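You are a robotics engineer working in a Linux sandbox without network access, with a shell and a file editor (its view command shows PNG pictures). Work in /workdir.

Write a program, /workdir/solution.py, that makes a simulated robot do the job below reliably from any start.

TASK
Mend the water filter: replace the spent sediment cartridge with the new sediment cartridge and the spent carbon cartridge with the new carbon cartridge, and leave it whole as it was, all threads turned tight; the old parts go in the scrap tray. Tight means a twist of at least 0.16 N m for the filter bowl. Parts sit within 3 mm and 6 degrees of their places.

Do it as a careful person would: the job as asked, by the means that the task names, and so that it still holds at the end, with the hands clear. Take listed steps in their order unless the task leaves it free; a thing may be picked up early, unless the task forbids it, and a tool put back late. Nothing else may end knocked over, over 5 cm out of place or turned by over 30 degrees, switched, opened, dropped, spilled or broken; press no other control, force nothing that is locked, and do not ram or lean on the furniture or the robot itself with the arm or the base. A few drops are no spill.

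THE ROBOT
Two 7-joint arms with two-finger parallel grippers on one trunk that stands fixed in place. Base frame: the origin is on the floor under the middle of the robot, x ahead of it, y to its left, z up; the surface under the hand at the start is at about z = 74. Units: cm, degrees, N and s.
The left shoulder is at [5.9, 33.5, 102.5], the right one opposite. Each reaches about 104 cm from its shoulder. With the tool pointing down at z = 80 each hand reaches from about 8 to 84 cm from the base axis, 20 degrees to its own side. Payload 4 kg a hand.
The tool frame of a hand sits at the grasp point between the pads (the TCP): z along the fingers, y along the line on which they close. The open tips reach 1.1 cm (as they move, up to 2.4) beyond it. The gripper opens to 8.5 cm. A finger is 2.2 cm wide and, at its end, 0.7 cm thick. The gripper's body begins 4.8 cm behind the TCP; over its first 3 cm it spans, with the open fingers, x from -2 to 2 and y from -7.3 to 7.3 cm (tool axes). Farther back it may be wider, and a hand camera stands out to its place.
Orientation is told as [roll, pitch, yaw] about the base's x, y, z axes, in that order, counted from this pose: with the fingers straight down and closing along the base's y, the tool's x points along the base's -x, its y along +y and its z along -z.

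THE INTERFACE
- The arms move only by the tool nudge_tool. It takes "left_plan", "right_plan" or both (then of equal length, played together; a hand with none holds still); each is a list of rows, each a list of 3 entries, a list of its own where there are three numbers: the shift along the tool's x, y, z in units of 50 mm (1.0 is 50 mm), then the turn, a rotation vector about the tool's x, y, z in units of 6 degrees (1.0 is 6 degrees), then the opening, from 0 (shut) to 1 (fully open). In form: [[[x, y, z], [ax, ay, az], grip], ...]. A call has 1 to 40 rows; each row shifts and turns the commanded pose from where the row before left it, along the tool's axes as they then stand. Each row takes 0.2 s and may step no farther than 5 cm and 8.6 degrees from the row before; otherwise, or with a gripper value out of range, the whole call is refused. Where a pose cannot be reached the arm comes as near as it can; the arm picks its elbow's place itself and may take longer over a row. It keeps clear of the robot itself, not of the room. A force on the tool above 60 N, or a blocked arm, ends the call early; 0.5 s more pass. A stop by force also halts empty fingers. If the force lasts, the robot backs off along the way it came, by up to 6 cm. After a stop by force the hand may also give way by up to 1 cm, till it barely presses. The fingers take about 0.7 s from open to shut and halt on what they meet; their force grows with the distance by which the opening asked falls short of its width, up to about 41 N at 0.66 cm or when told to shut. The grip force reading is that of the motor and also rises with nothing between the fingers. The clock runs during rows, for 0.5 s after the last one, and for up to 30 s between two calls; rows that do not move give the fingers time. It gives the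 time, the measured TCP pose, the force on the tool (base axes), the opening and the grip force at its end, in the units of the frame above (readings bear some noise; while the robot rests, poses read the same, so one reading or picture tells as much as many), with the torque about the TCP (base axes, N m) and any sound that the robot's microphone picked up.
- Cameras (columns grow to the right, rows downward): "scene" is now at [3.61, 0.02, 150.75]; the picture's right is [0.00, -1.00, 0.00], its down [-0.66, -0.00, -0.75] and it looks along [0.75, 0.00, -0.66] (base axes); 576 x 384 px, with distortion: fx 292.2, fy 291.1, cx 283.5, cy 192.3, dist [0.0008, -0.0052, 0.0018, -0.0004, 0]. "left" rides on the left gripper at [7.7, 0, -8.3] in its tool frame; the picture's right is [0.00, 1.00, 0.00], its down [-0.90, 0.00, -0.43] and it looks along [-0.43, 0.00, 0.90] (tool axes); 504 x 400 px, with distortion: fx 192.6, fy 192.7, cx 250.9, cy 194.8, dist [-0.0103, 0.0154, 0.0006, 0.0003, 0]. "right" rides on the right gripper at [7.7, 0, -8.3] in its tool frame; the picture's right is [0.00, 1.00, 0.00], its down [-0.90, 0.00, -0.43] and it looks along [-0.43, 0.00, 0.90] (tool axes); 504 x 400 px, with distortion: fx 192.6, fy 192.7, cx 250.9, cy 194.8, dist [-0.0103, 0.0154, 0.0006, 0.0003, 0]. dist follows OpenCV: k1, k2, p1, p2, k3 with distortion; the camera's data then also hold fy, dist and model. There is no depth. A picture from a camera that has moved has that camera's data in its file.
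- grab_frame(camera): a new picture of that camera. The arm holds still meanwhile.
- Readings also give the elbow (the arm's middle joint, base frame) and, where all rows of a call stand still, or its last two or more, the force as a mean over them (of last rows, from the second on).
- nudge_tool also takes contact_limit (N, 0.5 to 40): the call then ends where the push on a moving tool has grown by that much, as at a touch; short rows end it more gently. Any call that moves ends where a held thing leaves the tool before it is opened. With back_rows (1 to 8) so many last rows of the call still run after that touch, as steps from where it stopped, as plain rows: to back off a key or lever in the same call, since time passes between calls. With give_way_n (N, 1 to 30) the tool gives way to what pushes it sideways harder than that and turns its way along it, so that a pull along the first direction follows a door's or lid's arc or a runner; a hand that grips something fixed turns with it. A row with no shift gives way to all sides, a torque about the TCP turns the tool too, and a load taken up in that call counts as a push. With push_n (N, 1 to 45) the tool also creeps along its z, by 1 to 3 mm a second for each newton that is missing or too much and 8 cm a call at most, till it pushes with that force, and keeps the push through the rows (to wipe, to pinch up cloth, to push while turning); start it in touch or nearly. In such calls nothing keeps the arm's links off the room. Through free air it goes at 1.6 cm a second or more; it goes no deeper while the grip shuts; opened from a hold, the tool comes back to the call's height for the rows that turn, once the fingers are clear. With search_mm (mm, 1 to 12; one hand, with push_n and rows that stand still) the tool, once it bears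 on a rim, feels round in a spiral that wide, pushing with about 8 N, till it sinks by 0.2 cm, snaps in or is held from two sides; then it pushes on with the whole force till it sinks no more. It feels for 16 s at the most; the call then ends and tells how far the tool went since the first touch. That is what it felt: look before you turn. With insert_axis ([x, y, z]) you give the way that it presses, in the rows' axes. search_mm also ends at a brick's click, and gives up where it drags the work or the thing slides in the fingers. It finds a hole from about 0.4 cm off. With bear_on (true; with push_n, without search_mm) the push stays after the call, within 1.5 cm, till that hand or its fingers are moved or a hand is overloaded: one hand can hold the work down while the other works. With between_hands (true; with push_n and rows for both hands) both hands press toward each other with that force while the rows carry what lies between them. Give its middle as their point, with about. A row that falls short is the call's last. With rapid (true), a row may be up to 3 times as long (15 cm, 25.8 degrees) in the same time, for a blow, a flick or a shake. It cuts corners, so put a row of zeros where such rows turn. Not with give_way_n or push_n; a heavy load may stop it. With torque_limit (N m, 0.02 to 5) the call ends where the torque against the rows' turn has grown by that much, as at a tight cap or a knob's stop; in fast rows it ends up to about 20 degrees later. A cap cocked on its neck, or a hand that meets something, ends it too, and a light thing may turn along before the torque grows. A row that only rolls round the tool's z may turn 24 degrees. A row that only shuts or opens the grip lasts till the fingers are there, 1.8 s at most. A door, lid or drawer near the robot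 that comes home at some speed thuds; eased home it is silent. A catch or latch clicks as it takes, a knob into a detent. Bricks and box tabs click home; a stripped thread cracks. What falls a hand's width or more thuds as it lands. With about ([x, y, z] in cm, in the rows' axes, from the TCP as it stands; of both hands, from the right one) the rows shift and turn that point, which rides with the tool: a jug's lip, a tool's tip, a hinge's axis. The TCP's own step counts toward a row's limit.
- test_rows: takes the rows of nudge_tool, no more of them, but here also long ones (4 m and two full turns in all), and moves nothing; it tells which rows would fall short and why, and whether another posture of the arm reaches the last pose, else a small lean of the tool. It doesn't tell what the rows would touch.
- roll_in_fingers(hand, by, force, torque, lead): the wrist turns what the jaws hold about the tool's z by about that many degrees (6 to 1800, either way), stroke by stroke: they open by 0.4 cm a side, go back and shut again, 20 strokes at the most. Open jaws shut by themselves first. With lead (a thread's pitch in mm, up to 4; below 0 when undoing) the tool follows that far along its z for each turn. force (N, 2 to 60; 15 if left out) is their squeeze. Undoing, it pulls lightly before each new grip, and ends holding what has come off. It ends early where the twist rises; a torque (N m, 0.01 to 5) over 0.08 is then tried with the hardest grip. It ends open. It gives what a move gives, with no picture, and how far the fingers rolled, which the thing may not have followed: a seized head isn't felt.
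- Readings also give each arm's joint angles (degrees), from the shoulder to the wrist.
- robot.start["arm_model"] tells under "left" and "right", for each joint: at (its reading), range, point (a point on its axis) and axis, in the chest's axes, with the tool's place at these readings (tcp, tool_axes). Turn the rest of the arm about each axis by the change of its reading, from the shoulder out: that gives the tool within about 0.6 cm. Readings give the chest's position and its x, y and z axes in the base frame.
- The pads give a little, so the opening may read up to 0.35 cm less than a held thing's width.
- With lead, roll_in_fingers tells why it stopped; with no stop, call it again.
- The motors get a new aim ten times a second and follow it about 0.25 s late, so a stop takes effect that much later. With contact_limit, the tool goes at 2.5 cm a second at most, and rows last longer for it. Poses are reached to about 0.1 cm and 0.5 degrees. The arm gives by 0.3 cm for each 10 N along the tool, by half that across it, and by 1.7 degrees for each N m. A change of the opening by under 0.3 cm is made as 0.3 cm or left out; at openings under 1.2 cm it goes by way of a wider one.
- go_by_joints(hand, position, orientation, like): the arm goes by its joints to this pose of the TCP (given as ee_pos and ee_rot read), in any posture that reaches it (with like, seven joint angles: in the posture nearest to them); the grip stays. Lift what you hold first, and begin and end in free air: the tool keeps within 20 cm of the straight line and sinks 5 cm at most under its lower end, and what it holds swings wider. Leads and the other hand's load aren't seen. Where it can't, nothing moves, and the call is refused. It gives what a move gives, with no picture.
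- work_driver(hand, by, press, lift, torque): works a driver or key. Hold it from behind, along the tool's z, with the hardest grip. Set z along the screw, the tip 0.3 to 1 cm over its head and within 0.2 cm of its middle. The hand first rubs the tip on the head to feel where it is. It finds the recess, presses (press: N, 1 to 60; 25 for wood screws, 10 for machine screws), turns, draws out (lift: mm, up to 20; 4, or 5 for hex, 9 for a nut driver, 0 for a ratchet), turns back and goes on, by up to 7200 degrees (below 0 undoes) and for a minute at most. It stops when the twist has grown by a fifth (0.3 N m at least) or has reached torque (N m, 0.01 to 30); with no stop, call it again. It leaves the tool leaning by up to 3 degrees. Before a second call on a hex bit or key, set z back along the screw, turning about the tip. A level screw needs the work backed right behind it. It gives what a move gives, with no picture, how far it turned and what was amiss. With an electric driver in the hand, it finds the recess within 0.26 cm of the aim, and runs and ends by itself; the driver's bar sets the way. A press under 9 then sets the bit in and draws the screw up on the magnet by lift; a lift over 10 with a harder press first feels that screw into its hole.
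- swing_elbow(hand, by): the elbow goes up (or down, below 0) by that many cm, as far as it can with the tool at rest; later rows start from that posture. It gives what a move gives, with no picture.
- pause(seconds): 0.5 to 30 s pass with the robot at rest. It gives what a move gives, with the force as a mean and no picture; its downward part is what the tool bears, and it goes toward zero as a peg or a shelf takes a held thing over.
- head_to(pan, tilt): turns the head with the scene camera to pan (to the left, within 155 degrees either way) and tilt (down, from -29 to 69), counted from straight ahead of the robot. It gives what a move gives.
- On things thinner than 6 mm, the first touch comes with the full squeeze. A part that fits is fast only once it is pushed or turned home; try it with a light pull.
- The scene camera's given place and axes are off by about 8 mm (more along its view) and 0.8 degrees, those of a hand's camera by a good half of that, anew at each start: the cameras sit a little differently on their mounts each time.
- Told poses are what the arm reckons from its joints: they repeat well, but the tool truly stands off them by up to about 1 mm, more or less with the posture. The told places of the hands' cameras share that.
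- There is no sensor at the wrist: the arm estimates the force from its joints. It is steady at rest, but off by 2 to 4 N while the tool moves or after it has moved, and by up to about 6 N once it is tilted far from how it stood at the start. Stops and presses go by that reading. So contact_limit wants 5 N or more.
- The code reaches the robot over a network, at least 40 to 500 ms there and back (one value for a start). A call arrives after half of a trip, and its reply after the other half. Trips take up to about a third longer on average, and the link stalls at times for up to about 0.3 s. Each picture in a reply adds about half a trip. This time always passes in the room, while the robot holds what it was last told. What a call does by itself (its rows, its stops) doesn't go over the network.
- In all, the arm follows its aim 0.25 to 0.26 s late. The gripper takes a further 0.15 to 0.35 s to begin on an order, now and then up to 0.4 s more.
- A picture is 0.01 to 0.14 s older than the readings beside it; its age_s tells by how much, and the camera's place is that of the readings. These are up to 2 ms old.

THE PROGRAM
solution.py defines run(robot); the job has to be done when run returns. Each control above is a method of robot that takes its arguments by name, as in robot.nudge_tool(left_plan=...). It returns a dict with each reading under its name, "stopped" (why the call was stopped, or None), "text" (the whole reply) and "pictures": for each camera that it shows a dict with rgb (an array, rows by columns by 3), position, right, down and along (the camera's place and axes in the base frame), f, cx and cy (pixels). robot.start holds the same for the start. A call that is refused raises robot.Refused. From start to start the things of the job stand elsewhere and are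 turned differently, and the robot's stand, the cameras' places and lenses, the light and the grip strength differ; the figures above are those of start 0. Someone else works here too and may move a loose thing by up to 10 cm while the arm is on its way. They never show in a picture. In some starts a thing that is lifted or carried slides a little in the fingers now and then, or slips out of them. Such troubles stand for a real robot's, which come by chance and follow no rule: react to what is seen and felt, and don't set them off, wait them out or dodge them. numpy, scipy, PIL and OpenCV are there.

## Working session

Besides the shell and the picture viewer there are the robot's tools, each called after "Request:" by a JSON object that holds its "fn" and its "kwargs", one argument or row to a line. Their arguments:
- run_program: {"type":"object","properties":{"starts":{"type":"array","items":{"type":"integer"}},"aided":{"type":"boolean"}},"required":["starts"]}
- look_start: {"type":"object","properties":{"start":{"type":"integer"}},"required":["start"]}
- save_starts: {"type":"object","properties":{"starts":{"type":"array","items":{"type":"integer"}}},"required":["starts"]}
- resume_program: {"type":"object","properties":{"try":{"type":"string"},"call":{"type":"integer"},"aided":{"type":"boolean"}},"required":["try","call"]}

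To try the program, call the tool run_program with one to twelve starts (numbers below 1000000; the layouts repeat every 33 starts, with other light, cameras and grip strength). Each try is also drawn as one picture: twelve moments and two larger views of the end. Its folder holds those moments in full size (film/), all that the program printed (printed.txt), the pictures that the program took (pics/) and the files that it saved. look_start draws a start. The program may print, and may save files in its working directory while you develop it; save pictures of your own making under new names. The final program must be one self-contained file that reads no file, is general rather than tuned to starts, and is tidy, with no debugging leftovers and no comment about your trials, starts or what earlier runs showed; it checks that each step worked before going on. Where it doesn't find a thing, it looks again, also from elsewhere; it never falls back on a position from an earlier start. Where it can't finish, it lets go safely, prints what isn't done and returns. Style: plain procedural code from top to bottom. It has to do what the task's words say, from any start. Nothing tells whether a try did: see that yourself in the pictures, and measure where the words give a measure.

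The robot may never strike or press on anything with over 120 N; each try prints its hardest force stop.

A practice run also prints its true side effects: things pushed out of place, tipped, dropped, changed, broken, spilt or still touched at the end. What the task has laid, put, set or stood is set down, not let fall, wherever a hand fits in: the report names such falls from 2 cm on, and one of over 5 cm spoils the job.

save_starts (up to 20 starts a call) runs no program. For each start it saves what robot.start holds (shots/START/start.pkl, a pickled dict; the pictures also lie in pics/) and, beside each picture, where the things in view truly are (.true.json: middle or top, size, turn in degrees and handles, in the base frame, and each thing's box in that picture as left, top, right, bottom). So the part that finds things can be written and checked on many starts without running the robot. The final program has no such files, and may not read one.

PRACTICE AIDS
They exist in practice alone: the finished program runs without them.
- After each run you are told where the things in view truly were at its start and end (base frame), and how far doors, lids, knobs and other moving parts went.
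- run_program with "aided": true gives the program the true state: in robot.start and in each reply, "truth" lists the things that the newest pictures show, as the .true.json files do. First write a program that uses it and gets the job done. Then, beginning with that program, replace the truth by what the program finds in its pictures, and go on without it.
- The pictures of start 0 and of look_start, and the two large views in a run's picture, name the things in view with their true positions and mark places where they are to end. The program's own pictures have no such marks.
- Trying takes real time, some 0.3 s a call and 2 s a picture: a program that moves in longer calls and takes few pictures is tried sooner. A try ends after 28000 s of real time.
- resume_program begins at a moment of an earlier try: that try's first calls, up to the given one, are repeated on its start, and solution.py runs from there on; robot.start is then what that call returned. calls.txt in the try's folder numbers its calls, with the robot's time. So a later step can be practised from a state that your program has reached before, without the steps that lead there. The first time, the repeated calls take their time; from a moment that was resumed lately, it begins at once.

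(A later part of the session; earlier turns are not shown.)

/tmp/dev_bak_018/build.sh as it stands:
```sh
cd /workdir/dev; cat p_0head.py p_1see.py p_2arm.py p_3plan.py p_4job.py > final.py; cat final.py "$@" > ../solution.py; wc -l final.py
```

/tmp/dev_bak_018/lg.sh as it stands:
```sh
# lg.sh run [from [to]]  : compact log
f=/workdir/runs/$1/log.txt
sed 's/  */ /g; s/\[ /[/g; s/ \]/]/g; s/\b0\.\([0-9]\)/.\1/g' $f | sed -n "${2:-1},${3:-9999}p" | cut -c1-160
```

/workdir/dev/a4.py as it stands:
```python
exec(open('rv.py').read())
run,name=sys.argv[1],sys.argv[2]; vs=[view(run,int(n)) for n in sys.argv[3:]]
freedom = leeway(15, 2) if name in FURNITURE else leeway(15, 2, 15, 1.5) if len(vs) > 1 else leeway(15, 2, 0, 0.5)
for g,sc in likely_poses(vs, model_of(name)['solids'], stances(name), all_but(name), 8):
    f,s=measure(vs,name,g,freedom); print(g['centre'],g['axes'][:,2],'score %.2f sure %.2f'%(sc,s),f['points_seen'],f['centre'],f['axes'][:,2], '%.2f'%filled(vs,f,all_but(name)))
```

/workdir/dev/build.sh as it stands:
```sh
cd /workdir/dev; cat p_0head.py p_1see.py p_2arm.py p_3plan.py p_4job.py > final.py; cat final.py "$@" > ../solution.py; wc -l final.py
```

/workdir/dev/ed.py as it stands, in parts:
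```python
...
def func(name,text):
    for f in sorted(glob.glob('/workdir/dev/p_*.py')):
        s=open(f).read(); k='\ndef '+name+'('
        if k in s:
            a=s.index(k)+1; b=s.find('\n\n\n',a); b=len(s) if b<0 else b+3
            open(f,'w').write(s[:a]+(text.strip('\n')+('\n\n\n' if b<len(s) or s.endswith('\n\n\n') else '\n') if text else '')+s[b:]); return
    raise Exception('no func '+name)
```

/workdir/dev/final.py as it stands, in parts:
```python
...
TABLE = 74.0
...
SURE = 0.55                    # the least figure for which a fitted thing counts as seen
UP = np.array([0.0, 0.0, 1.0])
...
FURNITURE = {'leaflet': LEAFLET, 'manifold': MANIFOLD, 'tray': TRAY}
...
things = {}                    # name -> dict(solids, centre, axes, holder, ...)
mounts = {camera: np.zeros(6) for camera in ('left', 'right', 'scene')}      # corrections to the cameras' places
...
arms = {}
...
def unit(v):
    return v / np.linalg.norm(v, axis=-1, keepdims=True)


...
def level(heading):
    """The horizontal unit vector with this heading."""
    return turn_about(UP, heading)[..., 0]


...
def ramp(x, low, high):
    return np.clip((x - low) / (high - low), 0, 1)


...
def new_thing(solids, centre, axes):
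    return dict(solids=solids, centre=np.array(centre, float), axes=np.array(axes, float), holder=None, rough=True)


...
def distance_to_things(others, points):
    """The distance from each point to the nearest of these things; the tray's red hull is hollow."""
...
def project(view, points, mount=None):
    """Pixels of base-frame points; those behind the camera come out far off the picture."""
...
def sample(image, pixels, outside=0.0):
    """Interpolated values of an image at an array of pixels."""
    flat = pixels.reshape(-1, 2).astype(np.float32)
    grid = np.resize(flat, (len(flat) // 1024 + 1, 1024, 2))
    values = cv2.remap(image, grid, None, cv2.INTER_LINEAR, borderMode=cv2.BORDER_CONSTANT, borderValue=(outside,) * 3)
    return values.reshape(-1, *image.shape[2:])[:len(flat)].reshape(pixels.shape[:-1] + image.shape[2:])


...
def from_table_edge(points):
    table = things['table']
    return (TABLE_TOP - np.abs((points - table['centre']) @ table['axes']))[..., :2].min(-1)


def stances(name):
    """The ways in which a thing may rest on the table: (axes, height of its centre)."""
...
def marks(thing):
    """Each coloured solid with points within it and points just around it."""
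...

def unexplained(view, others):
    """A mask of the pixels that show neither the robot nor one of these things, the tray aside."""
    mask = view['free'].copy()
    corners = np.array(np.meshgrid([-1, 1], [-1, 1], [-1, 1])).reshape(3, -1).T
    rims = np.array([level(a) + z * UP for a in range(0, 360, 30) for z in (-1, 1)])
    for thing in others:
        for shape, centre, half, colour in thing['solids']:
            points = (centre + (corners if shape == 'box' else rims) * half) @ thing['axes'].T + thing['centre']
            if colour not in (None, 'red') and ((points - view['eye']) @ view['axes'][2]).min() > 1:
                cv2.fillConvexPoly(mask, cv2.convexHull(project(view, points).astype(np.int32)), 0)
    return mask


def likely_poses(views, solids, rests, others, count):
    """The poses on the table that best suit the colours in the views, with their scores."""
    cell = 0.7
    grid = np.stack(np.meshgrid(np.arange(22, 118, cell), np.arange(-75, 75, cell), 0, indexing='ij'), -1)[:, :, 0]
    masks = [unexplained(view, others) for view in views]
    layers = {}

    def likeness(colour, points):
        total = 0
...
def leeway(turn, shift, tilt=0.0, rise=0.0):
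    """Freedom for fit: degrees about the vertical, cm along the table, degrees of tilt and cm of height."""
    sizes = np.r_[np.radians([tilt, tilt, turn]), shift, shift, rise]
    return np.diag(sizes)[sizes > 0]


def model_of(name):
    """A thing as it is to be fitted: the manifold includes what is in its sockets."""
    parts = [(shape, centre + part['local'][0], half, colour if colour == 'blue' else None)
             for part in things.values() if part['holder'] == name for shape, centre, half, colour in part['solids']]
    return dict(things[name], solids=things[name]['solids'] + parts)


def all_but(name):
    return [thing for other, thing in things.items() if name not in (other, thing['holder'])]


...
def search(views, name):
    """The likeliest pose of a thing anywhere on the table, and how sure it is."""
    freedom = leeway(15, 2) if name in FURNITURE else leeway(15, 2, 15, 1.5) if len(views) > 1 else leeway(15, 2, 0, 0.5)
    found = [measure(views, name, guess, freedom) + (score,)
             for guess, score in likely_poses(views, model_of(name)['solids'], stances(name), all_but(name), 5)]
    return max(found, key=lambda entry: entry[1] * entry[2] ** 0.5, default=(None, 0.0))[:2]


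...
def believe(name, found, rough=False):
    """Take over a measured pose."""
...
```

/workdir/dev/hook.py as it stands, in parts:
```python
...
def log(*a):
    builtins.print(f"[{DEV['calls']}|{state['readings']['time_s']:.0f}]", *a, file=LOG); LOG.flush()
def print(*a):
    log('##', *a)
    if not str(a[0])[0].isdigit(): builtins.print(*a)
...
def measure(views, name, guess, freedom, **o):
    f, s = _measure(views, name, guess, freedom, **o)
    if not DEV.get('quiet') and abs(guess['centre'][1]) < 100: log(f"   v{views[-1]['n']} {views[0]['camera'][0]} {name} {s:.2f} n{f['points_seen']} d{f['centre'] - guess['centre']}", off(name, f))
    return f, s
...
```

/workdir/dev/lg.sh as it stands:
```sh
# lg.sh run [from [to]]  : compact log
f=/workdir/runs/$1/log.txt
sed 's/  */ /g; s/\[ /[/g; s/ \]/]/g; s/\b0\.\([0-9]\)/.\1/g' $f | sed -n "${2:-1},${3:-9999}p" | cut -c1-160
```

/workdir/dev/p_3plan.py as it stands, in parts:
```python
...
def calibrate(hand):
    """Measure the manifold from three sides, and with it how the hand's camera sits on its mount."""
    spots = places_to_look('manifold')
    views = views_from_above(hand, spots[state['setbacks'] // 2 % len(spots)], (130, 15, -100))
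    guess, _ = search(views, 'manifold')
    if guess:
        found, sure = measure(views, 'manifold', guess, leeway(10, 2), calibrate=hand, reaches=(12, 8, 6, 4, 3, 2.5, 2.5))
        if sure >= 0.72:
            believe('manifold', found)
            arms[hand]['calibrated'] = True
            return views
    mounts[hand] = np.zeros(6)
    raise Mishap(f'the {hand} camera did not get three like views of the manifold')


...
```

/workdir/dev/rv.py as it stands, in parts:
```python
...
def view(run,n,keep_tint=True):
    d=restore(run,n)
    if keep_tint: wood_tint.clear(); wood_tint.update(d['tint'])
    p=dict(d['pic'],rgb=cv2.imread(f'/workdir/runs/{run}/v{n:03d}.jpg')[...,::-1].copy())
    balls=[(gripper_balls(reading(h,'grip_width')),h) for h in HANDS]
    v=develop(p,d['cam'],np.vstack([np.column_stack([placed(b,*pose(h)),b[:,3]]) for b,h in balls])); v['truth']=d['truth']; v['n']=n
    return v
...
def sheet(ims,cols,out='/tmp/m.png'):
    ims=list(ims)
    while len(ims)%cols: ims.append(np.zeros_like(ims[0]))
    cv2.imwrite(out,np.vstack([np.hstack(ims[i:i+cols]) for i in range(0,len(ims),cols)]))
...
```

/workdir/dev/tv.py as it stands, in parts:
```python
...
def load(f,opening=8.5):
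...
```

View /tmp/m.png

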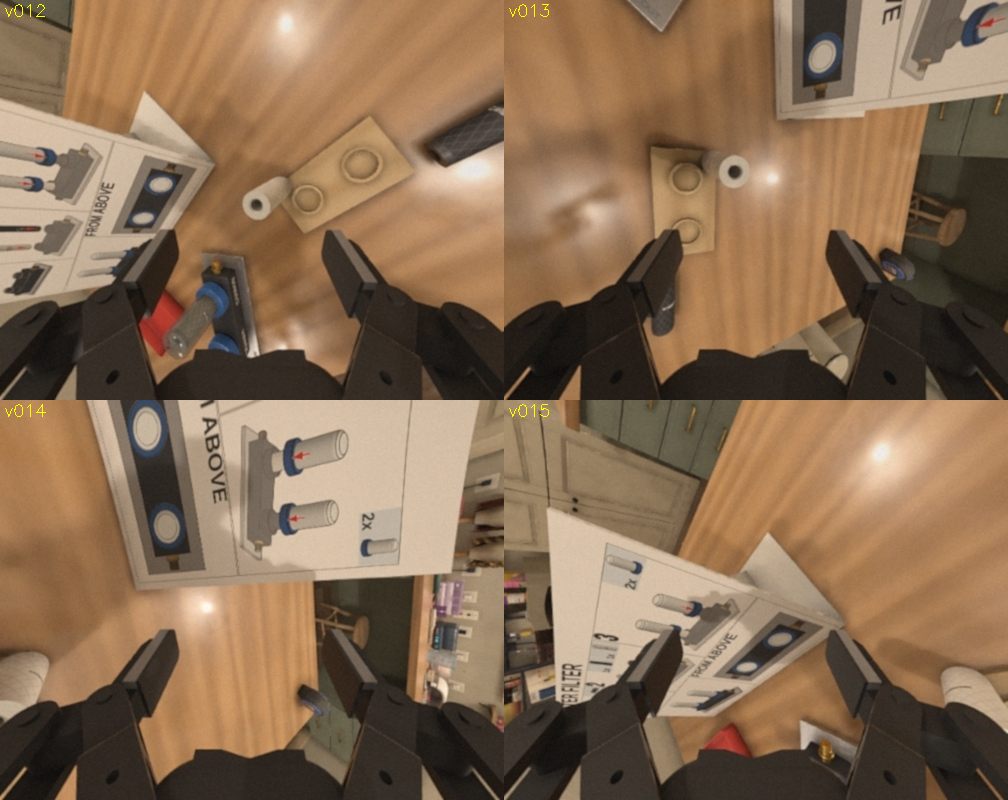

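```bash
cd /workdir/dev && cat > a5.py <<'E'
exec(open('rv.py').read())
run,col=sys.argv[1],sys.argv[2]; vs=[view(run,int(n)) for n in sys.argv[3:]]
ims=[]
for v in vs:
    ims+=[v['rgb'][...,::-1].astype(np.uint8), np.dstack([v['maps'][col]*255]*2+[unexplained(v,all_but('x'))*120+v['maps'][col]*130]).astype(np.uint8)]
sheet(ims,2)
for t in vs[0]['truth']: print(t['name'],t.get('centre',t.get('top')),t.get('size'),t.get('yaw'),t.get('tilt'))
E
python3 a5.py 020_start23 white 12 13
```

```text
filter manifold [67.8, 15.4, 77.1] [23.0, 9.6, 6.2] -41.0 0
new sediment cartridge [76.9, -10.0, 79.3] [3.1, 2.9, 9.0] 93.0 0
new carbon cartridge [66.8, -28.4, 75.5] [3.1, 2.9, 9.0] 169.0 90
filter bowl [63.7, 19.1, 83.5] [5.7, 5.7, 9.8] -41.0 0
filter bowl [72.0, 11.8, 83.5] [5.7, 5.7, 9.8] -41.0 0
spent sediment cartridge [63.7, 19.1, 82.9] [3.1, 2.9, 9.0] -41.0 0
spent carbon cartridge [72.0, 11.8, 82.9] [3.1, 2.9, 9.0] -41.0 0
scrap [76.8, 38.1, 74.4] [16.4, 13.4] -83.0 None
cartridge board [72.4, -15.3, 74.7] [15.0, 8.0, 1.4] -99.0 0
water filter leaflet [97.2, 16.0, 87.3] [42.0, 19.3, 26.5] -91.0 0
scrap tray [76.8, 38.1, 75.7] [17.0, 14.0, 3.5] -83.0 0
```

View /tmp/m.png

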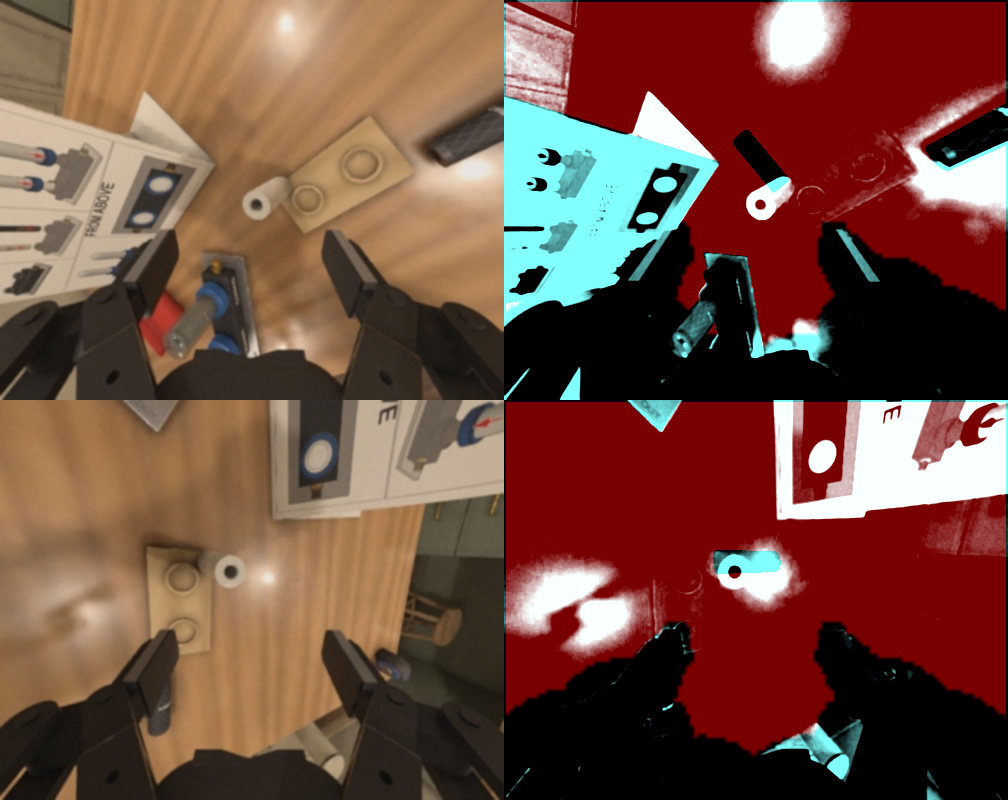

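```bash
cd /workdir/dev && cat > t9.py <<'E'
# regression of logged searches
exec(open('rv.py').read())
def truth_of(truth,name,c):
    key = {'manifold': 'filter manifold', 'tray': 'scrap'}.get(name, 'filter bowl' if 'bowl' in name else name + ' cartridge')
    l = [t for t in truth if t['name'] == key]
    return min(l, key=lambda t: np.linalg.norm(np.array(t.get('centre', t.get('top'))) - c)) if l else None
kind=sys.argv[1]; tot=bad=0; t0=time.time()
for pat in sys.argv[2:]:
  for f in sorted(glob.glob(f'/workdir/runs/{pat}/log.txt')):
    run=f.split('/')[-2]; seen=set(); cnt={}
    for l in open(f):
        m=re.search(r' v(\d+) ([lrs]) SEARCH ([a-z ]+) ([\d.]+) ',l)
        if not m or m[3]=='leaflet' or (m[2]=='s')!=(kind=='s'): continue
        n,name=int(m[1]),m[3]; cnt[name]=cnt.get(name,0)+1
        if cnt[name]>3: continue
        d=pickle.load(open(f'/workdir/runs/{run}/v{n:03d}.pkl','rb'))
        if 'table' not in d['things']: continue
        k=1 if kind=='s' else 3 if not d['arms'][d['cam']]['calibrated'] else 2
        vs=[view(run,i,bool(d['tint'])) for i in range(n-k+1,n+1)]
        if len({v['camera'] for v in vs})>1: vs=vs[-1:]
        if kind=='s' and abs(things['manifold']['centre'][1])>100: continue
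        fnd,s=search(vs,name); tot+=1
        truth=sum((v['truth'] for v in vs),[])
        if fnd is None: print(run,n,name,'NONE'); bad+=1; continue
        c=fnd['centre']+(4.88*fnd['axes'][:,2] if 'bowl' in name else 3.1*UP if name=='manifold' else 0.4*UP if name=='tray' else 0)
        t=truth_of(truth,name,c); e=c-t.get('centre',t.get('top')) if t else np.full(3,np.nan)
        if not np.linalg.norm(e)<(0.5 if k==2 else 1.2) or s<(SURE if k==2 else .35): bad+=1; print(run,n,name,'was',m[4],'now %.2f'%s,fnd['centre'],'err',e,t and t.get('tilt'))
print(tot,'searches',bad,'bad','%.0f s'%(time.time()-t0))
E
python3 t9.py h '020_*' '019_*'
```

```text
020_start0 4 manifold was 0.27 now 0.25 [62.79  6.38 74.  ] err [ 0.39 -0.02  0.  ] 0
020_start21 4 manifold was 0.70 now 0.74 [85.94 -1.28 74.  ] err [25.24 -4.78  0.  ] 0
020_start21 8 manifold was 0.33 now 0.35 [60.86  3.81 74.  ] err [0.16 0.31 0.  ] 0
020_start23 13 new sediment was 0.88 now 0.33 [ 66.41 -22.62  78.94] err [-10.49 -12.62  -0.36] 0
020_start23 15 new sediment was 0.89 now 0.89 [100.65  -3.51  74.68] err [23.75  6.49 -4.62] 0
020_start23 30 new sediment was 0.91 now 0.91 [99.78 -3.62 75.  ] err [22.88  6.38 -4.3 ] 0
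020_start32 11 tray was 0.83 now 0.52 [79.77 23.89 74.  ] err [ 0.27 -0.01  0.  ] None
020_start32 46 manifold was 0.22 now 0.23 [78.28 -6.67 74.  ] err [10.48 -5.97  0.  ] 0
47 searches 8 bad 57 s
```

```bash
cd /workdir/dev && cat > /tmp/e.py <<'E'
import sys; sys.path.insert(0,'/workdir/dev'); from ed import *
func('unexplained','''
def unexplained(view, others):
    """A mask of the pixels that show neither the robot nor one of these things, the tray aside."""
    mask = view['free'].copy()
    steps = np.linspace(-1, 1, 15)
    block = np.stack(np.meshgrid(steps, steps, [-1, 1]), -1).reshape(-1, 3)
    rims = np.array([level(a) + z * UP for a in range(0, 360, 30) for z in (-1, 1)])
    for thing in others:
        for shape, centre, half, colour in thing['solids']:
            points = (centre + (block if shape == 'box' else rims) * half) @ thing['axes'].T + thing['centre']
            points = points[unit(points - view['eye']) @ view['axes'][2] > 0.35]
            if colour not in (None, 'red') and len(points) > 2:
                cv2.fillConvexPoly(mask, cv2.convexHull(project(view, points).astype(np.int32)), 0)
    return mask


def near_edges(view):
    """A mask of the pixels near a sharp edge, which glare lacks."""
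    slope = np.hypot(*(np.linalg.norm(np.gradient(view['rgb'], axis=axis), axis=-1) for axis in (0, 1)))
    return cv2.dilate(ramp(slope, 5, 10).astype(np.float32), cv2.getStructuringElement(cv2.MORPH_ELLIPSE, (21, 21)))
''')
func('likely_poses','''
def likely_poses(views, name, count):
    """The poses of a thing that best suit the colours in the views, with their scores.

    Those near its last place are preferred, and none lies under the leaflet.
    """
    cell = 0.7
    grid = np.stack(np.meshgrid(np.arange(22, 118, cell), np.arange(-75, 75, cell), 0, indexing='ij'), -1)[:, :, 0]
    solids, rests = model_of(name)['solids'], stances(name)
    masks = [unexplained(view, all_but(name)) for view in views]
    crisp = [near_edges(view) for view in views]
    layers = {}

    def likeness(colour, points):
        total = 0
        for x, y, z in points:
            if (colour, round(z)) not in layers:
                seen = sum(sample(np.dstack([view['maps'][colour] * mask * (edges if colour == 'white' else 1), mask]),
                                  project(view, grid + round(z) * UP)) for view, mask, edges in zip(views, masks, crisp))
                layers[colour, round(z)] = seen[..., 0] / np.maximum(seen[..., 1], 1)
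            total = total + np.roll(layers[colour, round(z)], (-round(x / cell), -round(y / cell)), (0, 1))
        return total / max(len(points), 1)

    scores = np.array([np.mean([likeness(colour, within) * (0.6 + 0.4 * likeness('wood', around)) - 0.7 * likeness(colour, around)
                                for (*_, colour), within, around in marks(new_thing(solids, height * UP, axes))], axis=0)
                       for axes, height in rests])
    scores *= (from_table_edge(grid) > 0) & (np.hypot(grid[..., 0], grid[..., 1]) < 104)
    scores *= 1 - 0.35 * ramp(np.linalg.norm((grid - things[name]['centre'])[..., :2], axis=-1), 7, 20)
    if name != 'leaflet':
        scores *= distance_to_things([things['leaflet']], grid + (TABLE + 7) * UP) > 3.5
    poses = []
    while len(poses) < count and scores.max() > 0.05:
        k, i, j = np.unravel_index(scores.argmax(), scores.shape)
        poses.append((new_thing(solids, grid[i, j] + rests[k][1] * UP, rests[k][0]), scores.max()))
        alike = [np.abs(axes.T @ rests[k][0]).diagonal().min() > 0.75 for axes, _ in rests]
        scores[alike, max(i - 5, 0):i + 6, max(j - 5, 0):j + 6] = 0
    return poses
''')
rep('''    found = [measure(views, name, guess, freedom) + (score,)
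             for guess, score in likely_poses(views, model_of(name)['solids'], stances(name), all_but(name), 5)]''',
'''    found = [measure(views, name, guess, freedom) + (score,) for guess, score in likely_poses(views, name, 4 if name in FURNITURE else 8)]''')
rep('''    guess, _ = search(views, 'manifold')
    if guess:
        found, sure = measure(views, 'manifold', guess, leeway(10, 2), calibrate=hand, reaches=(12, 8, 6, 4, 3, 2.5, 2.5))
        if sure >= 0.72:
            believe('manifold', found)
            arms[hand]['calibrated'] = True
            return views
    mounts[hand] = np.zeros(6)
''','''    for guess, _ in likely_poses(views, 'manifold', 4):
        found, sure = measure(views, 'manifold', guess, leeway(10, 2), calibrate=hand, reaches=(12, 12, 8, 6, 4, 3, 2.5, 2.5))
        if sure >= 0.72:
            believe('manifold', found)
            arms[hand]['calibrated'] = True
            return views
        mounts[hand] = np.zeros(6)
''')
E
python3 /tmp/e.py && sh build.sh hook.py && sed -i "s/likely_poses(vs, model_of(name)\['solids'\], stances(name), all_but(name), 8)/likely_poses(vs, name, 8)/" a4.py && python3 a4.py 020_start23 'new sediment' 12 13;  python3 a4.py 020_start21 manifold 2 3 4; python3 t9.py h '020_*' '019_*'; sh lg.sh 020_start32 | grep -v 'SWING\|test:\|borne' | grep -B6 -A10 'v46 '
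```

```text
1547 final.py
[77.3 -9.9 78.8] [0. 0. 1.] score 0.47 sure 0.74 114 [76.88 -9.94 79.45] [-0.  0.  1.] 0.74
[ 68.2 -21.8  78.8] [0. 0. 1.] score 0.47 sure 0.22 57 [ 68.7  -21.36  78.79] [-0.18  0.04  0.98] 0.54
[78.  -8.5 75.7] [0.1  0.99 0.  ] score 0.46 sure 0.19 114 [77.46 -8.33 75.93] [ 0.28  0.92 -0.27] 0.45
[ 80.1 -10.6  75.7] [-0.81  0.59  0.  ] score 0.40 sure 0.24 115 [ 79.76 -11.26  78.44] [-0.88  0.47  0.06] 0.55
[ 83.6 -13.4  75.7] [0.98 0.21 0.  ] score 0.39 sure 0.14 114 [ 82.67 -13.61  75.11] [ 0.98  0.19 -0.07] 0.45
[ 84.3 -12.7  75.7] [-0.5   0.87  0.  ] score 0.38 sure 0.12 114 [ 84.   -12.57  74.9 ] [-0.69  0.66  0.3 ] 0.49
[ 66.8 -22.5  75.7] [-0.91  0.41  0.  ] score 0.37 sure 0.11 53 [ 65.64 -22.55  75.77] [-0.94  0.34  0.03] 0.68
[ 64.  -11.3  78.8] [0. 0. 1.] score 0.34 sure 0.17 71 [ 63.57 -12.36  78.93] [0.01 0.04 1.  ] 0.61
[60.5  3.4 74. ] [0. 0. 1.] score 0.35 sure 0.48 444 [60.42  4.12 74.  ] [0. 0. 1.] 0.85
[58.4 -5.  74. ] [0. 0. 1.] score 0.21 sure 0.14 434 [57.34 -6.27 74.  ] [0. 0. 1.] 0.37
[64.   4.1 74. ] [0. 0. 1.] score 0.17 sure 0.08 427 [63.79  3.13 74.  ] [0. 0. 1.] 0.33
[61.9  7.6 74. ] [0. 0. 1.] score 0.16 sure 0.13 433 [61.48  7.85 74.  ] [0. 0. 1.] 0.40
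[62.6 12.5 74. ] [0. 0. 1.] score 0.16 sure 0.12 362 [63.13 13.56 74.  ] [0. 0. 1.] 0.36
[67.5  6.9 74. ] [0. 0. 1.] score 0.16 sure 0.07 442 [68.06  6.81 74.  ] [0. 0. 1.] 0.32
[59.1 -0.8 74. ] [0. 0. 1.] score 0.15 sure 0.10 441 [58.69 -1.67 74.  ] [0. 0. 1.] 0.34
[64.7  0.6 74. ] [0. 0. 1.] score 0.15 sure 0.08 426 [64.11  0.84 74.  ] [0. 0. 1.] 0.37
020_start0 4 manifold was 0.27 now 0.25 [62.79  6.38 74.  ] err [ 0.39 -0.02  0.  ] 0
020_start21 8 manifold was 0.33 now 0.35 [60.86  3.81 74.  ] err [0.16 0.31 0.  ] 0
020_start32 11 tray was 0.83 now 0.52 [79.77 23.89 74.  ] err [ 0.27 -0.01  0.  ] None
020_start32 46 manifold was 0.22 now 0.38 [76.25 -2.43 74.  ] err [ 8.45 -1.73  0.  ] 0
47 searches 4 bad 54 s
[344|583] drop right c2.1 slant-23 lean23 y-0 o5.3 r15 [59.93 -41.02 79.98] post[47. 29. 89. -41. 42.] [.6, 44.4, -48.6]
[345|591] stop: the force on the tool ch [59.95, -40.93, 80.19] F [-.5, .1, -.5] Tz -.12 w 4.2 20
[345|591] feel short .21
[348|594] v45 r carbon bowl .76 n82 d[.09 -.02 -.08] err [.11 .01 .12] tilt 1/0
[348|594] ## 594 s: take the spent carbon cartridge
[348|594] plan left c1.8 slant55 lean55 y0 o5.4 r11 [68.83 -5.82 85.29] post[57. 43. 58. 84. 57.]
[354|608] v46 l manifold .00 n14 d[.13 -.08 0.] err [.09 -.04 0.] tilt 0/0
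[354|608] v46 l SEARCH manifold .22 [78.42 -6.63 74.] err [10.62 -5.93 0.] tilt 0/0
[357|613] v47 l manifold .90 n31 d[.15 .01 0.] err [.11 .05 0.] tilt 0/0
[361|619] at [-.04 -.06 .04] [56.0, 56.5, 14.4, 80.9, 75.1, 33.9, 59.2]
[364|624] ## 624 s: put the spent carbon down (tray)
[365|624] v48 HAND .94 was [1.25 0. 2.47] 55 now [1.12 .03 2.4] 55 true [1.2 -.05 2.51] 55
[370|631] v49 HAND 1.00 was [1.12 .03 2.4] 55 now [1.23 .03 2.42] 55 true [1.24 -.01 2.46] 55
[370|631] v49 l tray .80 n35 d[.06 .09 0.] err [.02 .11 0.] tilt 0/None
[371|632] drop left c4.2 slant55 lean35 y-0 o4.1 r15 [77.58 27.83 77.18] post[58. 29. 88. -54. 58.] [-37.6, 42.2, 67.8]
[372|641] stop: the force on the tool ch [77.56, 27.89, 77.29] F [-1.0, 1.0, .8] Tz .23 w 2.96 20
[372|641] feel short .11
[375|644] v50 l spent carbon .98 n58 d[-.26 -.35 -.05] err [-.02 -.06 .07] tilt 90/90
```

```bash
cd /workdir/dev && python3 - <<'E'
import pickle,numpy as np
np.set_printoptions(precision=0,suppress=True,linewidth=200)
for i in range(33):
    s=pickle.load(open(f'/workdir/shots/{i}/start.pkl','rb'))
    print(i,*[f"{np.array(s[h+'_ee_pos'])} {np.array(s[h+'_joint angles'])}" for h in ('left','right')])
print(s['arm_model']['left']['range'])
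E
sh lg.sh 020_start24 | grep -v 'test:\|borne\| v[0-9]* s ' | head -70
```

```text
0 [ 48.  26. 100.] [-12.  21. -29.  93.  11.  69. 160.] [ 51. -19. 101.] [-13.  32. -51.  82.  25.  78. 142.]
1 [ 52.  16. 100.] [ -3.  31. -37.  79.  19.  76. 145.] [ 51. -19. 103.] [-14.  32. -52.  80.  25.  80. 142.]
2 [ 50.  22. 106.] [ -2.  21. -23.  80.   8.  80. 159.] [ 49. -24. 107.] [-28.  31. -68.  80.  29.  88. 142.]
3 [ 51.  19. 103.] [-11.  31. -48.  79.  23.  81. 143.] [ 50. -22. 104.] [-23.  32. -63.  82.  29.  82. 140.]
4 [ 43.  16. 110.] [ -3.  16. -38.  81.  10.  86. 146.] [ 49. -23. 107.] [-27.  32. -68.  79.  29.  88. 141.]
5 [ 43.  15. 105.] [  8.  16. -23.  88.   6.  77. 148.] [ 40. -22. 109.] [-39.  19. -76.  90.  18.  86. 143.]
6 [ 45.  11. 107.] [ 12.  21. -26.  78.   9.  84. 142.] [ 48. -25. 108.] [-29.  30. -68.  80.  28.  88. 144.]
7 [ 42.  20. 109.] [-31.  25. -77.  87.  24.  87. 134.] [ 44. -15. 110.] [  3.  17. -32.  79.   9.  86. 145.]
8 [ 44.  13. 108.] [  6.  19. -30.  79.   9.  84. 144.] [ 48. -26. 106.] [-35.  34. -77.  84.  33.  88. 139.]
9 [ 47.  27. 109.] [-33.  27. -67.  80.  25.  88. 148.] [ 52. -16. 101.] [ -4.  32. -41.  78.  21.  78. 143.]
10 [ 45.   8. 103.] [ 16.  24. -24.  81.  10.  77. 139.] [ 49. -37. 106.] [  35.   22.   59.   86.  -19.   82. -155.]
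11 [ 48.  26. 102.] [ -6.  19. -22.  90.   8.  72. 163.] [ 52. -25. 100.] [-23.  33. -54.  84.  27.  77. 147.]
12 [ 50.  20. 101.] [-10.  28. -41.  84.  19.  75. 148.] [ 50. -22. 105.] [-18.  29. -54.  80.  23.  83. 145.]
13 [ 45.  10. 106.] [ 14.  22. -25.  80.   9.  81. 142.] [ 48. -25. 104.] [-32.  33. -71.  86.  31.  83. 140.]
14 [ 51.  20. 101.] [ -8.  28. -38.  84.  17.  74. 148.] [ 48. -26. 102.] [-33.  33. -70.  89.  32.  80. 140.]
15 [ 50.  22. 101.] [ -8.  25. -33.  86.  14.  73. 154.] [ 44. -14. 109.] [  4.  18. -32.  79.   9.  86. 144.]
16 [ 42.  19. 110.] [ -8.  14. -38.  84.   8.  85. 150.] [ 45. -11. 104.] [  8.  23. -33.  83.  13.  77. 138.]
17 [ 52.  17. 104.] [ -6.  31. -44.  74.  21.  83. 143.] [ 51. -19. 103.] [-11.  29. -46.  79.  21.  80. 145.]
18 [ 54.   6. 107.] [ 19.  36. -22.  54.  13.  92. 143.] [ 44. -31. 105.] [-49.  37. -90.  92.  37.  89. 138.]
19 [ 48.  25. 107.] [-24.  24. -52.  82.  18.  83. 153.] [ 51. -18. 104.] [ -8.  30. -45.  77.  21.  82. 144.]
20 [ 50.  21. 104.] [ -5.  24. -31.  81.  12.  79. 154.] [ 43. -16. 107.] [ -7.  18. -44.  85.  13.  82. 143.]
21 [ 44.  14. 109.] [ -6.  21. -47.  80.  15.  85. 139.] [ 41. -21. 110.] [-29.  18. -65.  87.  16.  86. 144.]
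22 [ 44.  13. 108.] [  6.  19. -30.  80.  10.  84. 144.] [ 50. -22. 106.] [-23.  32. -64.  78.  28.  87. 141.]
23 [ 48.  26. 107.] [-28.  25. -58.  82.  21.  85. 151.] [ 43. -15. 107.] [ -4.  19. -41.  84.  12.  82. 143.]
24 [ 46.   5. 101.] [ 22.  27. -20.  80.   9.  75. 138.] [ 42. -34. 110.] [118. -37.  76.  90.  36.  98. 141.]
25 [ 45.  10. 105.] [ 16.  22. -23.  80.   9.  80. 141.] [ 46. -29. 102.] [-44.  40. -87.  94.  40.  85. 134.]
26 [ 45.   8. 108.] [ 20.  23. -20.  73.   8.  86. 141.] [ 56. -40. 103.] [  20.   33.   51.   75.  -25.   84. -151.]
27 [ 54.   7. 107.] [ 18.  35. -24.  55.  13.  92. 143.] [ 48. -38. 106.] [  34.   22.   59.   86.  -19.   82. -154.]
28 [ 43.  16. 110.] [  9.  15. -21.  80.   5.  86. 150.] [ 44. -32. 109.] [-51.  31. -87.  86.  31.  92. 146.]
29 [ 44.  14. 106.] [  9.  18. -25.  84.   8.  79. 146.] [ 49. -23. 103.] [-25.  33. -64.  84.  30.  81. 140.]
30 [ 47.  27. 104.] [-35.  29. -68.  88.  27.  82. 146.] [ 50. -21. 105.] [-18.  30. -54.  80.  24.  82. 144.]
31 [ 42.  19. 108.] [ -2.  12. -29.  88.   6.  82. 153.] [ 51. -20. 101.] [-14.  31. -50.  82.  24.  78. 142.]
32 [ 53.  23. 101.] [-15.  32. -45.  80.  23.  77. 149.] [ 29. -59. 108.] [ -51.    5.   -2.   94.    0.   80. -132.]
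[[-175.0, 175.0], [-126.0, 126.0], [-175.0, 175.0], [2.0, 145.0], [-175.0, 175.0], [-117.0, 117.0], [-175.0, 175.0]]
[4|6] SWING right [18.6, -54.28, 136.5] [11.09, -37.38, 144.0]
[7|9] ## 9 s: find the filter
[16|24] SWING left [20.2, 7.4, 132.7] [24.01, 11.92, 134.11]
[17|24] v4 l SEARCH manifold .38 [48.7 -9.14 74.] err [.3 .36 0.] tilt 0/0
[17|24] v4 l manifold .94 n440 d[-.29 -.3 0.] err [.01 .06 0.] tilt 0/0
[22|33] SWING right [32.21, -34.1, 135.5] [32.12, -34.19, 135.5]
[24|34] SWING right [32.12, -34.19, 135.5] [32.12, -34.19, 135.5]
[27|39] SWING right [32.19, -34.21, 135.4] [31.73, -33.7, 135.8]
[28|40] SWING right [31.73, -33.7, 135.8] [31.73, -33.7, 135.8]
[30|41] SWING right [31.73, -33.7, 135.8] [31.73, -33.7, 135.8]
[33|46] SWING right [31.4, -33.5, 136.09] [31.4, -33.5, 136.09]
[34|46] v7 r SEARCH manifold .66 [48.54 -9.78 74.] err [.14 -.28 0.] tilt 0/0
[34|46] v7 r manifold .95 n438 d[-.05 .24 0.] err [.09 -.04 0.] tilt 0/0
[35|50] SWING right [31.4, -33.5, 136.09] [31.4, -33.5, 136.09]
[39|52] ## 52 s: look at the tray
[46|63] v11 l SEARCH tray .75 [62.67 17.66 74.] err [.07 .06 0.] tilt 0/None
[46|63] ## 63 s: look at the new sediment
[51|70] SWING right [22.5, -47.71, 138.3] [21.51, -40.61, 140.91]
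[55|75] SWING right [22.09, -46.3, 138.99] [21.4, -35.51, 141.61]
[57|79] SWING right [21.5, -43.2, 140.29] [21.4, -41.31, 140.79]
[58|80] SWING right [21.4, -41.31, 140.79] [21.32, -38.8, 141.29]
[59|80] v13 r SEARCH new sediment .99 [48.34 -35.46 75.61] err [.14 -.06 .11] tilt 90/90
[59|80] ## 80 s: look at the new carbon
[62|84] SWING right [35.91, -40.2, 131.21] [34.87, -35.92, 132.99]
[66|88] SWING right [35.7, -39.6, 131.61] [34.8, -35.41, 133.1]
[68|92] SWING right [35.7, -40.2, 131.49] [34.9, -36.1, 133.0]
[69|93] SWING right [34.9, -36.1, 133.0] [34.9, -36.1, 133.0]
[70|93] v15 r SEARCH new carbon .97 [69.17 -28.25 75.49] err [.07 -.05 -.01] tilt 90/90
[70|93] ## 93 s: unscrew the sediment bowl
[70|93] plan right c0.0 slant-0 lean0 y0 o6.4 r11 [51.82 -5.17 84.7] post[55. 54. 76. 0. 41.]
[73|98] SWING right [40.41, -34.48, 126.71] [40.41, -34.48, 126.71]
[74|98] v16 r manifold .98 n153 d[.04 -.01 0.] err [.12 -.05 0.] tilt 0/0
[76|100] v17 r manifold .99 n151 d[-.04 .04 0.] err [.09 -.01 0.] tilt 0/0
[77|104] at [-.01 -.05 .04] [175.5, -63.5, 106.3, 85.0, 61.6, 78.2, -118.4]
[78|105] SWING right [43.42, -34.6, 121.79] [43.42, -34.6, 121.79]
[87|122] SWING right [46.99, -35.9, 111.4] [43.29, -34.59, 121.9]
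[88|123] SWING right [43.29, -34.59, 121.9] [43.4, -34.71, 121.82]
[97|144] SWING right [47.08, -35.79, 111.31] [43.4, -34.8, 121.79]
[98|145] SWING right [43.4, -34.8, 121.79] [43.4, -34.8, 121.79]
[107|166] SWING right [47.0, -35.81, 111.6] [43.1, -34.71, 122.31]
[108|167] SWING right [43.1, -34.71, 122.31] [43.1, -34.7, 122.2]
[115|186] ## 186 s: put the sediment bowl down (table)
[116|186] v18 HAND .85 was [-.07 -0. 6.14] -0 now [-.05 -.06 5.93] -0 true [-.09 .02 6.2] -0
[117|188] SWING right [43.71, -34.99, 121.1] [41.7, -34.8, 124.81]
[118|188] SWING right [41.7, -34.8, 124.81] [41.7, -34.8, 124.81]
[121|189] SWING right [41.7, -34.8, 124.81] [41.7, -34.8, 124.81]
[124|198] SWING right [25.71, -54.41, 132.99] [21.32, -36.0, 141.59]
[125|198] ## go_by_joints was refused: it found no way there; nothing moved
[126|198] ## 198 s: put the sediment bowl down (table)
[127|198] v20 HAND .91 was [-.05 -.06 5.93] -0 now [-.08 -.04 5.8] -0 true [-.1 -.03 6.3] 0
[132|198] ## go_by_joints was refused: it found no way there; nothing moved
[133|198] ## 198 s: put the sediment bowl down (table)
[134|198] v22 HAND .91 was [-.08 -.04 5.8] -0 now [-.09 -.03 5.78] -0 true [-.1 -.03 6.3] 0
[137|204] SWING right [39.91, -34.11, 127.5] [39.91, -34.11, 127.5]
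[138|204] v23 HAND .89 was [-.09 -.03 5.78] -0 now [-.12 -.03 5.91] -1 true [-.22 -.01 6.25] -1
[139|205] drop right c2.4 slant-1 lean1 y-0 o5.3 r15 [66. -16.94 79.91] post[62. 60. -113. 1. 55.] [37.1, 86.3, 95.9]
[140|213] stop: the force on the tool ch [65.91, -16.92, 80.29] F [-4.1, -.2, -.9] Tz -.06 w 4.22 20
[142|216] stop: the force on the tool ch [65.99, -16.86, 80.25] F [-4.1, .4, .1] Tz -.05 w 4.22 15
[142|216] feel short .34
[145|219] v24 r sediment bowl .80 n82 d[.31 -.29 -.09] err [.2 -.12 .22] tilt 3/0
[145|219] ## 219 s: take the spent sediment cartridge
[145|219] plan right c1.0 slant45 lean45 y0 o5.4 r11 [50.81 -4.72 85.5] post[44. 47. -43. -70. 41.]
[146|223] SWING right [40.6, -34.89, 126.4] [40.39, -34.43, 126.71]
[147|224] SWING right [40.39, -34.43, 126.71] [40.39, -34.43, 126.71]
[156|226] SWING right [40.39, -34.43, 126.71] [40.39, -34.43, 126.71]
[159|235] JOINTS right [-18. 15. 0. 108. 0. 57. -0.] [-16.5, 15.6, 1.1, 107.2, -.5, 57.3, .2]
[163|243] SWING right [23.6, -19.5, 138.2] [21.43, -18.29, 138.81]
[164|243] v25 r manifold 1.00 n35 d[-.06 -.03 0.] err [.03 -.04 0.] tilt 0/0
[167|247] v26 r manifold .98 n62 d[-.06 -.02 0.] err [.03 -.02 0.] tilt 0/0
[168|250] at [-.01 -.03 -.03] [48.0, 42.0, -11.7, 106.9, 75.1, 54.1, 41.6]
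```

```bash
cd /workdir/dev && sh lg.sh 020_start24 | grep -v 'test:\|SWING\| v[0-9]* s ' | sed -n '68,150p' | cut -c1-140
```

```text
[227|344] ## 344 s: put the sediment bowl down (socket)
[228|344] v38 HAND .97 was [.04 0. 6.11] 1 now [.18 .02 6.01] 2 true [.24 -.01 6.31] 3
[231|346] v39 HAND .95 was [.18 .02 6.01] 2 now [.21 .01 6.04] 2 true [.03 .04 6.36] 1
[231|346] v39 r manifold .94 n116 d[-.05 -.01 0.] err [.04 -.02 0.] tilt 0/0
[232|347] drop right c0.0 slant2 lean2 y-0 o5.3 r10 [51.75 -5.12 85.54] post[55. 55. -93. -3. 40.] [14.1, 70.3, 85.1]
[234|351] v40 HAND .82 was [.21 .01 6.04] 2 now [.18 .01 6.] 2 true [.1 .02 6.39] 2
[234|351] v40 r manifold .97 n104 d[.04 -.05 0.] err [.08 -.07 0.] tilt 0/0
[237|356] stop: the force on the tool ch [51.71, -5.07, 85.83] F [-4.4, .8, -.4] Tz -.05 w 4.19 14
[239|360] stop: the force on the tool ch [51.62, -5.04, 86.01] F [-1.8, 3.3, -2.5] Tz -.14 w 4.16 14
[239|360] feel short .51
[241|361] v41 HAND .86 was [.18 .01 6.] 2 now [.05 .02 6.09] 1 true [.01 -.02 6.43] 2
[241|361] v41 r manifold .98 n105 d[-0. -.15 0.] err [.08 -.02 0.] tilt 0/0
[245|366] stop: the force on the tool ch [52.02, -5.65, 86.05] F [-3.3, 1.9, .7] Tz -.04 w 4.16 14
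[247|370] stop: the force on the tool ch [52.02, -5.69, 86.03] F [-3.3, .5, .9] Tz -.04 w 4.16 13
[247|370] feel short .44
[249|371] v42 HAND .76 was [.05 .02 6.09] 1 now [0. .02 6.17] 0 true [-.24 -.02 6.53] -1
[249|371] v42 r manifold 1.00 n110 d[-.01 .02 0.] err [.07 0. 0.] tilt 0/0
[252|376] stop: the force on the tool ch [51.51, -4.92, 86.12] F [-2.3, -2.5, -1.9] Tz -.09 w 4.16 14
[254|380] stop: the force on the tool ch [51.54, -4.96, 86.08] F [-1.5, -1.4, .3] Tz -.09 w 4.16 13
[254|380] feel short .41
[256|381] v43 HAND .73 was [0. .02 6.17] 0 now [-.09 .01 6.12] -1 true [-.06 -.05 6.52] 0
[256|381] v43 r manifold .97 n100 d[-0. .01 0.] err [.06 .01 0.] tilt 0/0
[258|386] stop: the force on the tool ch [52.14, -5.08, 86.07] F [-3.1, -1.9, -1.7] Tz -.08 w 4.16 14
[260|389] stop: the force on the tool ch [52.12, -5.11, 86.09] F [-2.3, -.8, -.4] Tz -.02 w 4.16 13
[260|389] feel short .47
[262|390] v44 HAND .84 was [-.09 .01 6.12] -1 now [-.18 .02 6.18] -2 true [-.09 .05 6.44] 0
[262|390] v44 r manifold .99 n109 d[.01 -.01 0.] err [.07 0. 0.] tilt 0/0
[264|395] stop: the force on the tool ch [51.74, -5.31, 85.97] F [-2.3, -1.1, -.9] Tz -.16 w 4.16 14
[266|398] stop: the force on the tool ch [51.55, -5.53, 86.1] F [-3.6, .7, 1.7] Tz -.05 w 4.16 13
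[266|398] feel short .42
[268|399] v45 HAND .89 was [-.18 .02 6.18] -2 now [-.24 .04 6.22] -2 true [-.18 -.01 6.51] -1
[268|399] v45 r manifold 1.00 n105 d[-.17 .01 0.] err [.1 .02 0.] tilt 0/0
[272|406] stop: the force on the tool ch [52.21, -5.87, 85.86] F [-3.0, 1.2, .3] Tz -.08 w 4.16 14
[272|406] feel short .14
[275|408] v46 r sediment bowl .90 n82 d[-.01 -.06 -1.19] err [.12 -.07 -.11] tilt 0/0
[275|408] v46 r sediment bowl .90 n82 d[-.01 -.07 -.27] err [.14 -.1 -.19] tilt 1/0
[275|408] v46 r sediment bowl .88 n82 d[-.01 -.05 -2.09] err [.09 -.04 -.01] tilt 0/0
[275|408] ## 408 s: unscrew the sediment bowl
[275|408] plan right c0.0 slant-0 lean0 y0 o6.4 r11 [51.62 -5.3 84.41] post[54. 53. -89. -0. 41.]
[279|411] v47 r manifold .95 n147 d[0. 0. 0.] err [.11 .02 0.] tilt 0/0
[282|415] v48 r manifold .97 n130 d[-0. -.04 0.] err [.1 -.02 0.] tilt 0/0
[283|418] at [0. 0. -.02] [25.4, 42.3, -9.9, 84.2, 8.2, 54.2, 82.0]
[289|429] stop: the force on the tool ch [51.69, -5.26, 85.47] F [-2.3, 2.8, -1.7] Tz -.07 w 4.19 3
[291|431] stop: the force on the tool ch [51.69, -5.26, 85.47] F [-.8, 4.3, -1.7] Tz -.09 w 4.19 3
[291|431] feel short 1.26
[297|437] borne -.03 [190, 1090]
[303|444] ## the fingers missed the sediment bowl
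[309|453] ## 453 s: unscrew the sediment bowl
[309|453] plan right c0.0 slant-0 lean0 y0 o6.4 r11 [51.61 -5.32 84.25] post[54. 53. 106. 0. 41.]
[312|457] v50 r manifold .89 n149 d[.11 .04 0.] err [.21 .03 0.] tilt 0/0
[316|461] v51 r manifold .83 n146 d[.01 .03 0.] err [.23 .06 0.] tilt 0/0
[320|467] at [-.03 -.01 .06] [35.7, 41.9, 7.7, 84.5, -6.2, 54.0, -101.2]
[324|470] ## the fingers missed the sediment bowl
[330|478] ## 478 s: unscrew the sediment bowl
[330|478] plan right c0.2 slant-0 lean0 y0 o6.4 r11 [51.77 -5.28 84.25] post[54. 53. 9. 0. 41.]
[334|485] v53 r manifold .85 n140 d[-.02 -.03 0.] err [.1 -.08 0.] tilt 0/0
[337|489] v54 r manifold .80 n112 d[-.04 .02 0.] err [.06 -.05 0.] tilt 0/0
[338|493] at [-.03 .03 .03] [23.2, 43.0, -13.7, 83.7, 11.3, 54.8, -17.1]
[342|497] ## the fingers missed the sediment bowl
[348|505] ## 505 s: unscrew the sediment bowl
[348|505] plan left c0.9 slant-0 lean0 y0 o6.4 r11 [51.69 -5.28 84.25] post[61. 62. 110. 0. 49.]
[352|511] v56 l manifold .80 n145 d[.03 .09 0.] err [.08 .04 0.] tilt 0/0
[357|516] v57 l manifold .81 n139 d[.02 .01 0.] err [.1 .05 0.] tilt 0/0
[360|521] at [-.03 .01 .05] [33.3, 49.8, -12.8, 69.0, 10.8, 62.1, 103.1]
[364|525] ## the fingers missed the sediment bowl
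[370|532] ## 532 s: unscrew the sediment bowl
[370|532] plan right c2.2 slant-0 lean0 y0 o6.4 r11 [51.71 -5.16 84.25] post[54. 53. 9. 0. 41.]
[374|539] v59 r manifold .85 n138 d[-.01 -.14 0.] err [.09 -.09 0.] tilt 0/0
[377|543] v60 r manifold .81 n112 d[-.02 .05 0.] err [.07 -.04 0.] tilt 0/0
[380|548] at [0. -.05 -.03] [26.8, 42.4, -7.4, 84.1, 6.3, 54.0, -13.5]
[384|552] ## the fingers missed the sediment bowl
[391|561] ## 561 s: unscrew the sediment bowl
[391|561] plan right c2.6 slant-0 lean0 y0 o6.4 r11 [51.71 -5.27 84.25] post[54. 53. -89. -0. 41.]
[397|573] v62 r manifold .90 n147 d[.03 -.04 0.] err [.1 -.08 0.] tilt 0/0
[400|577] v63 r manifold .85 n130 d[0. -.01 0.] err [.1 -.09 0.] tilt 0/0
[401|580] at [-.05 .01 -.04] [26.4, 42.3, -8.1, 84.3, 6.7, 53.8, 83.8]
[405|587] ## the fingers missed the sediment bowl
[412|596] ## 596 s: unscrew the sediment bowl
[412|596] plan right c2.6 slant-0 lean0 y0 o6.4 r11 [51.73 -5.31 84.25] post[54. 53. 106. 0. 41.]
[415|600] v65 r manifold .89 n148 d[0. .01 0.] err [.1 -.08 0.] tilt 0/0
[418|603] v66 r manifold .85 n146 d[0. .02 0.] err [.11 -.06 0.] tilt 0/0
[421|608] at [.01 -.04 -.05] [34.5, 41.9, 5.7, 84.5, -4.4, 53.8, -103.0]
[425|612] ## the fingers missed the sediment bowl
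```

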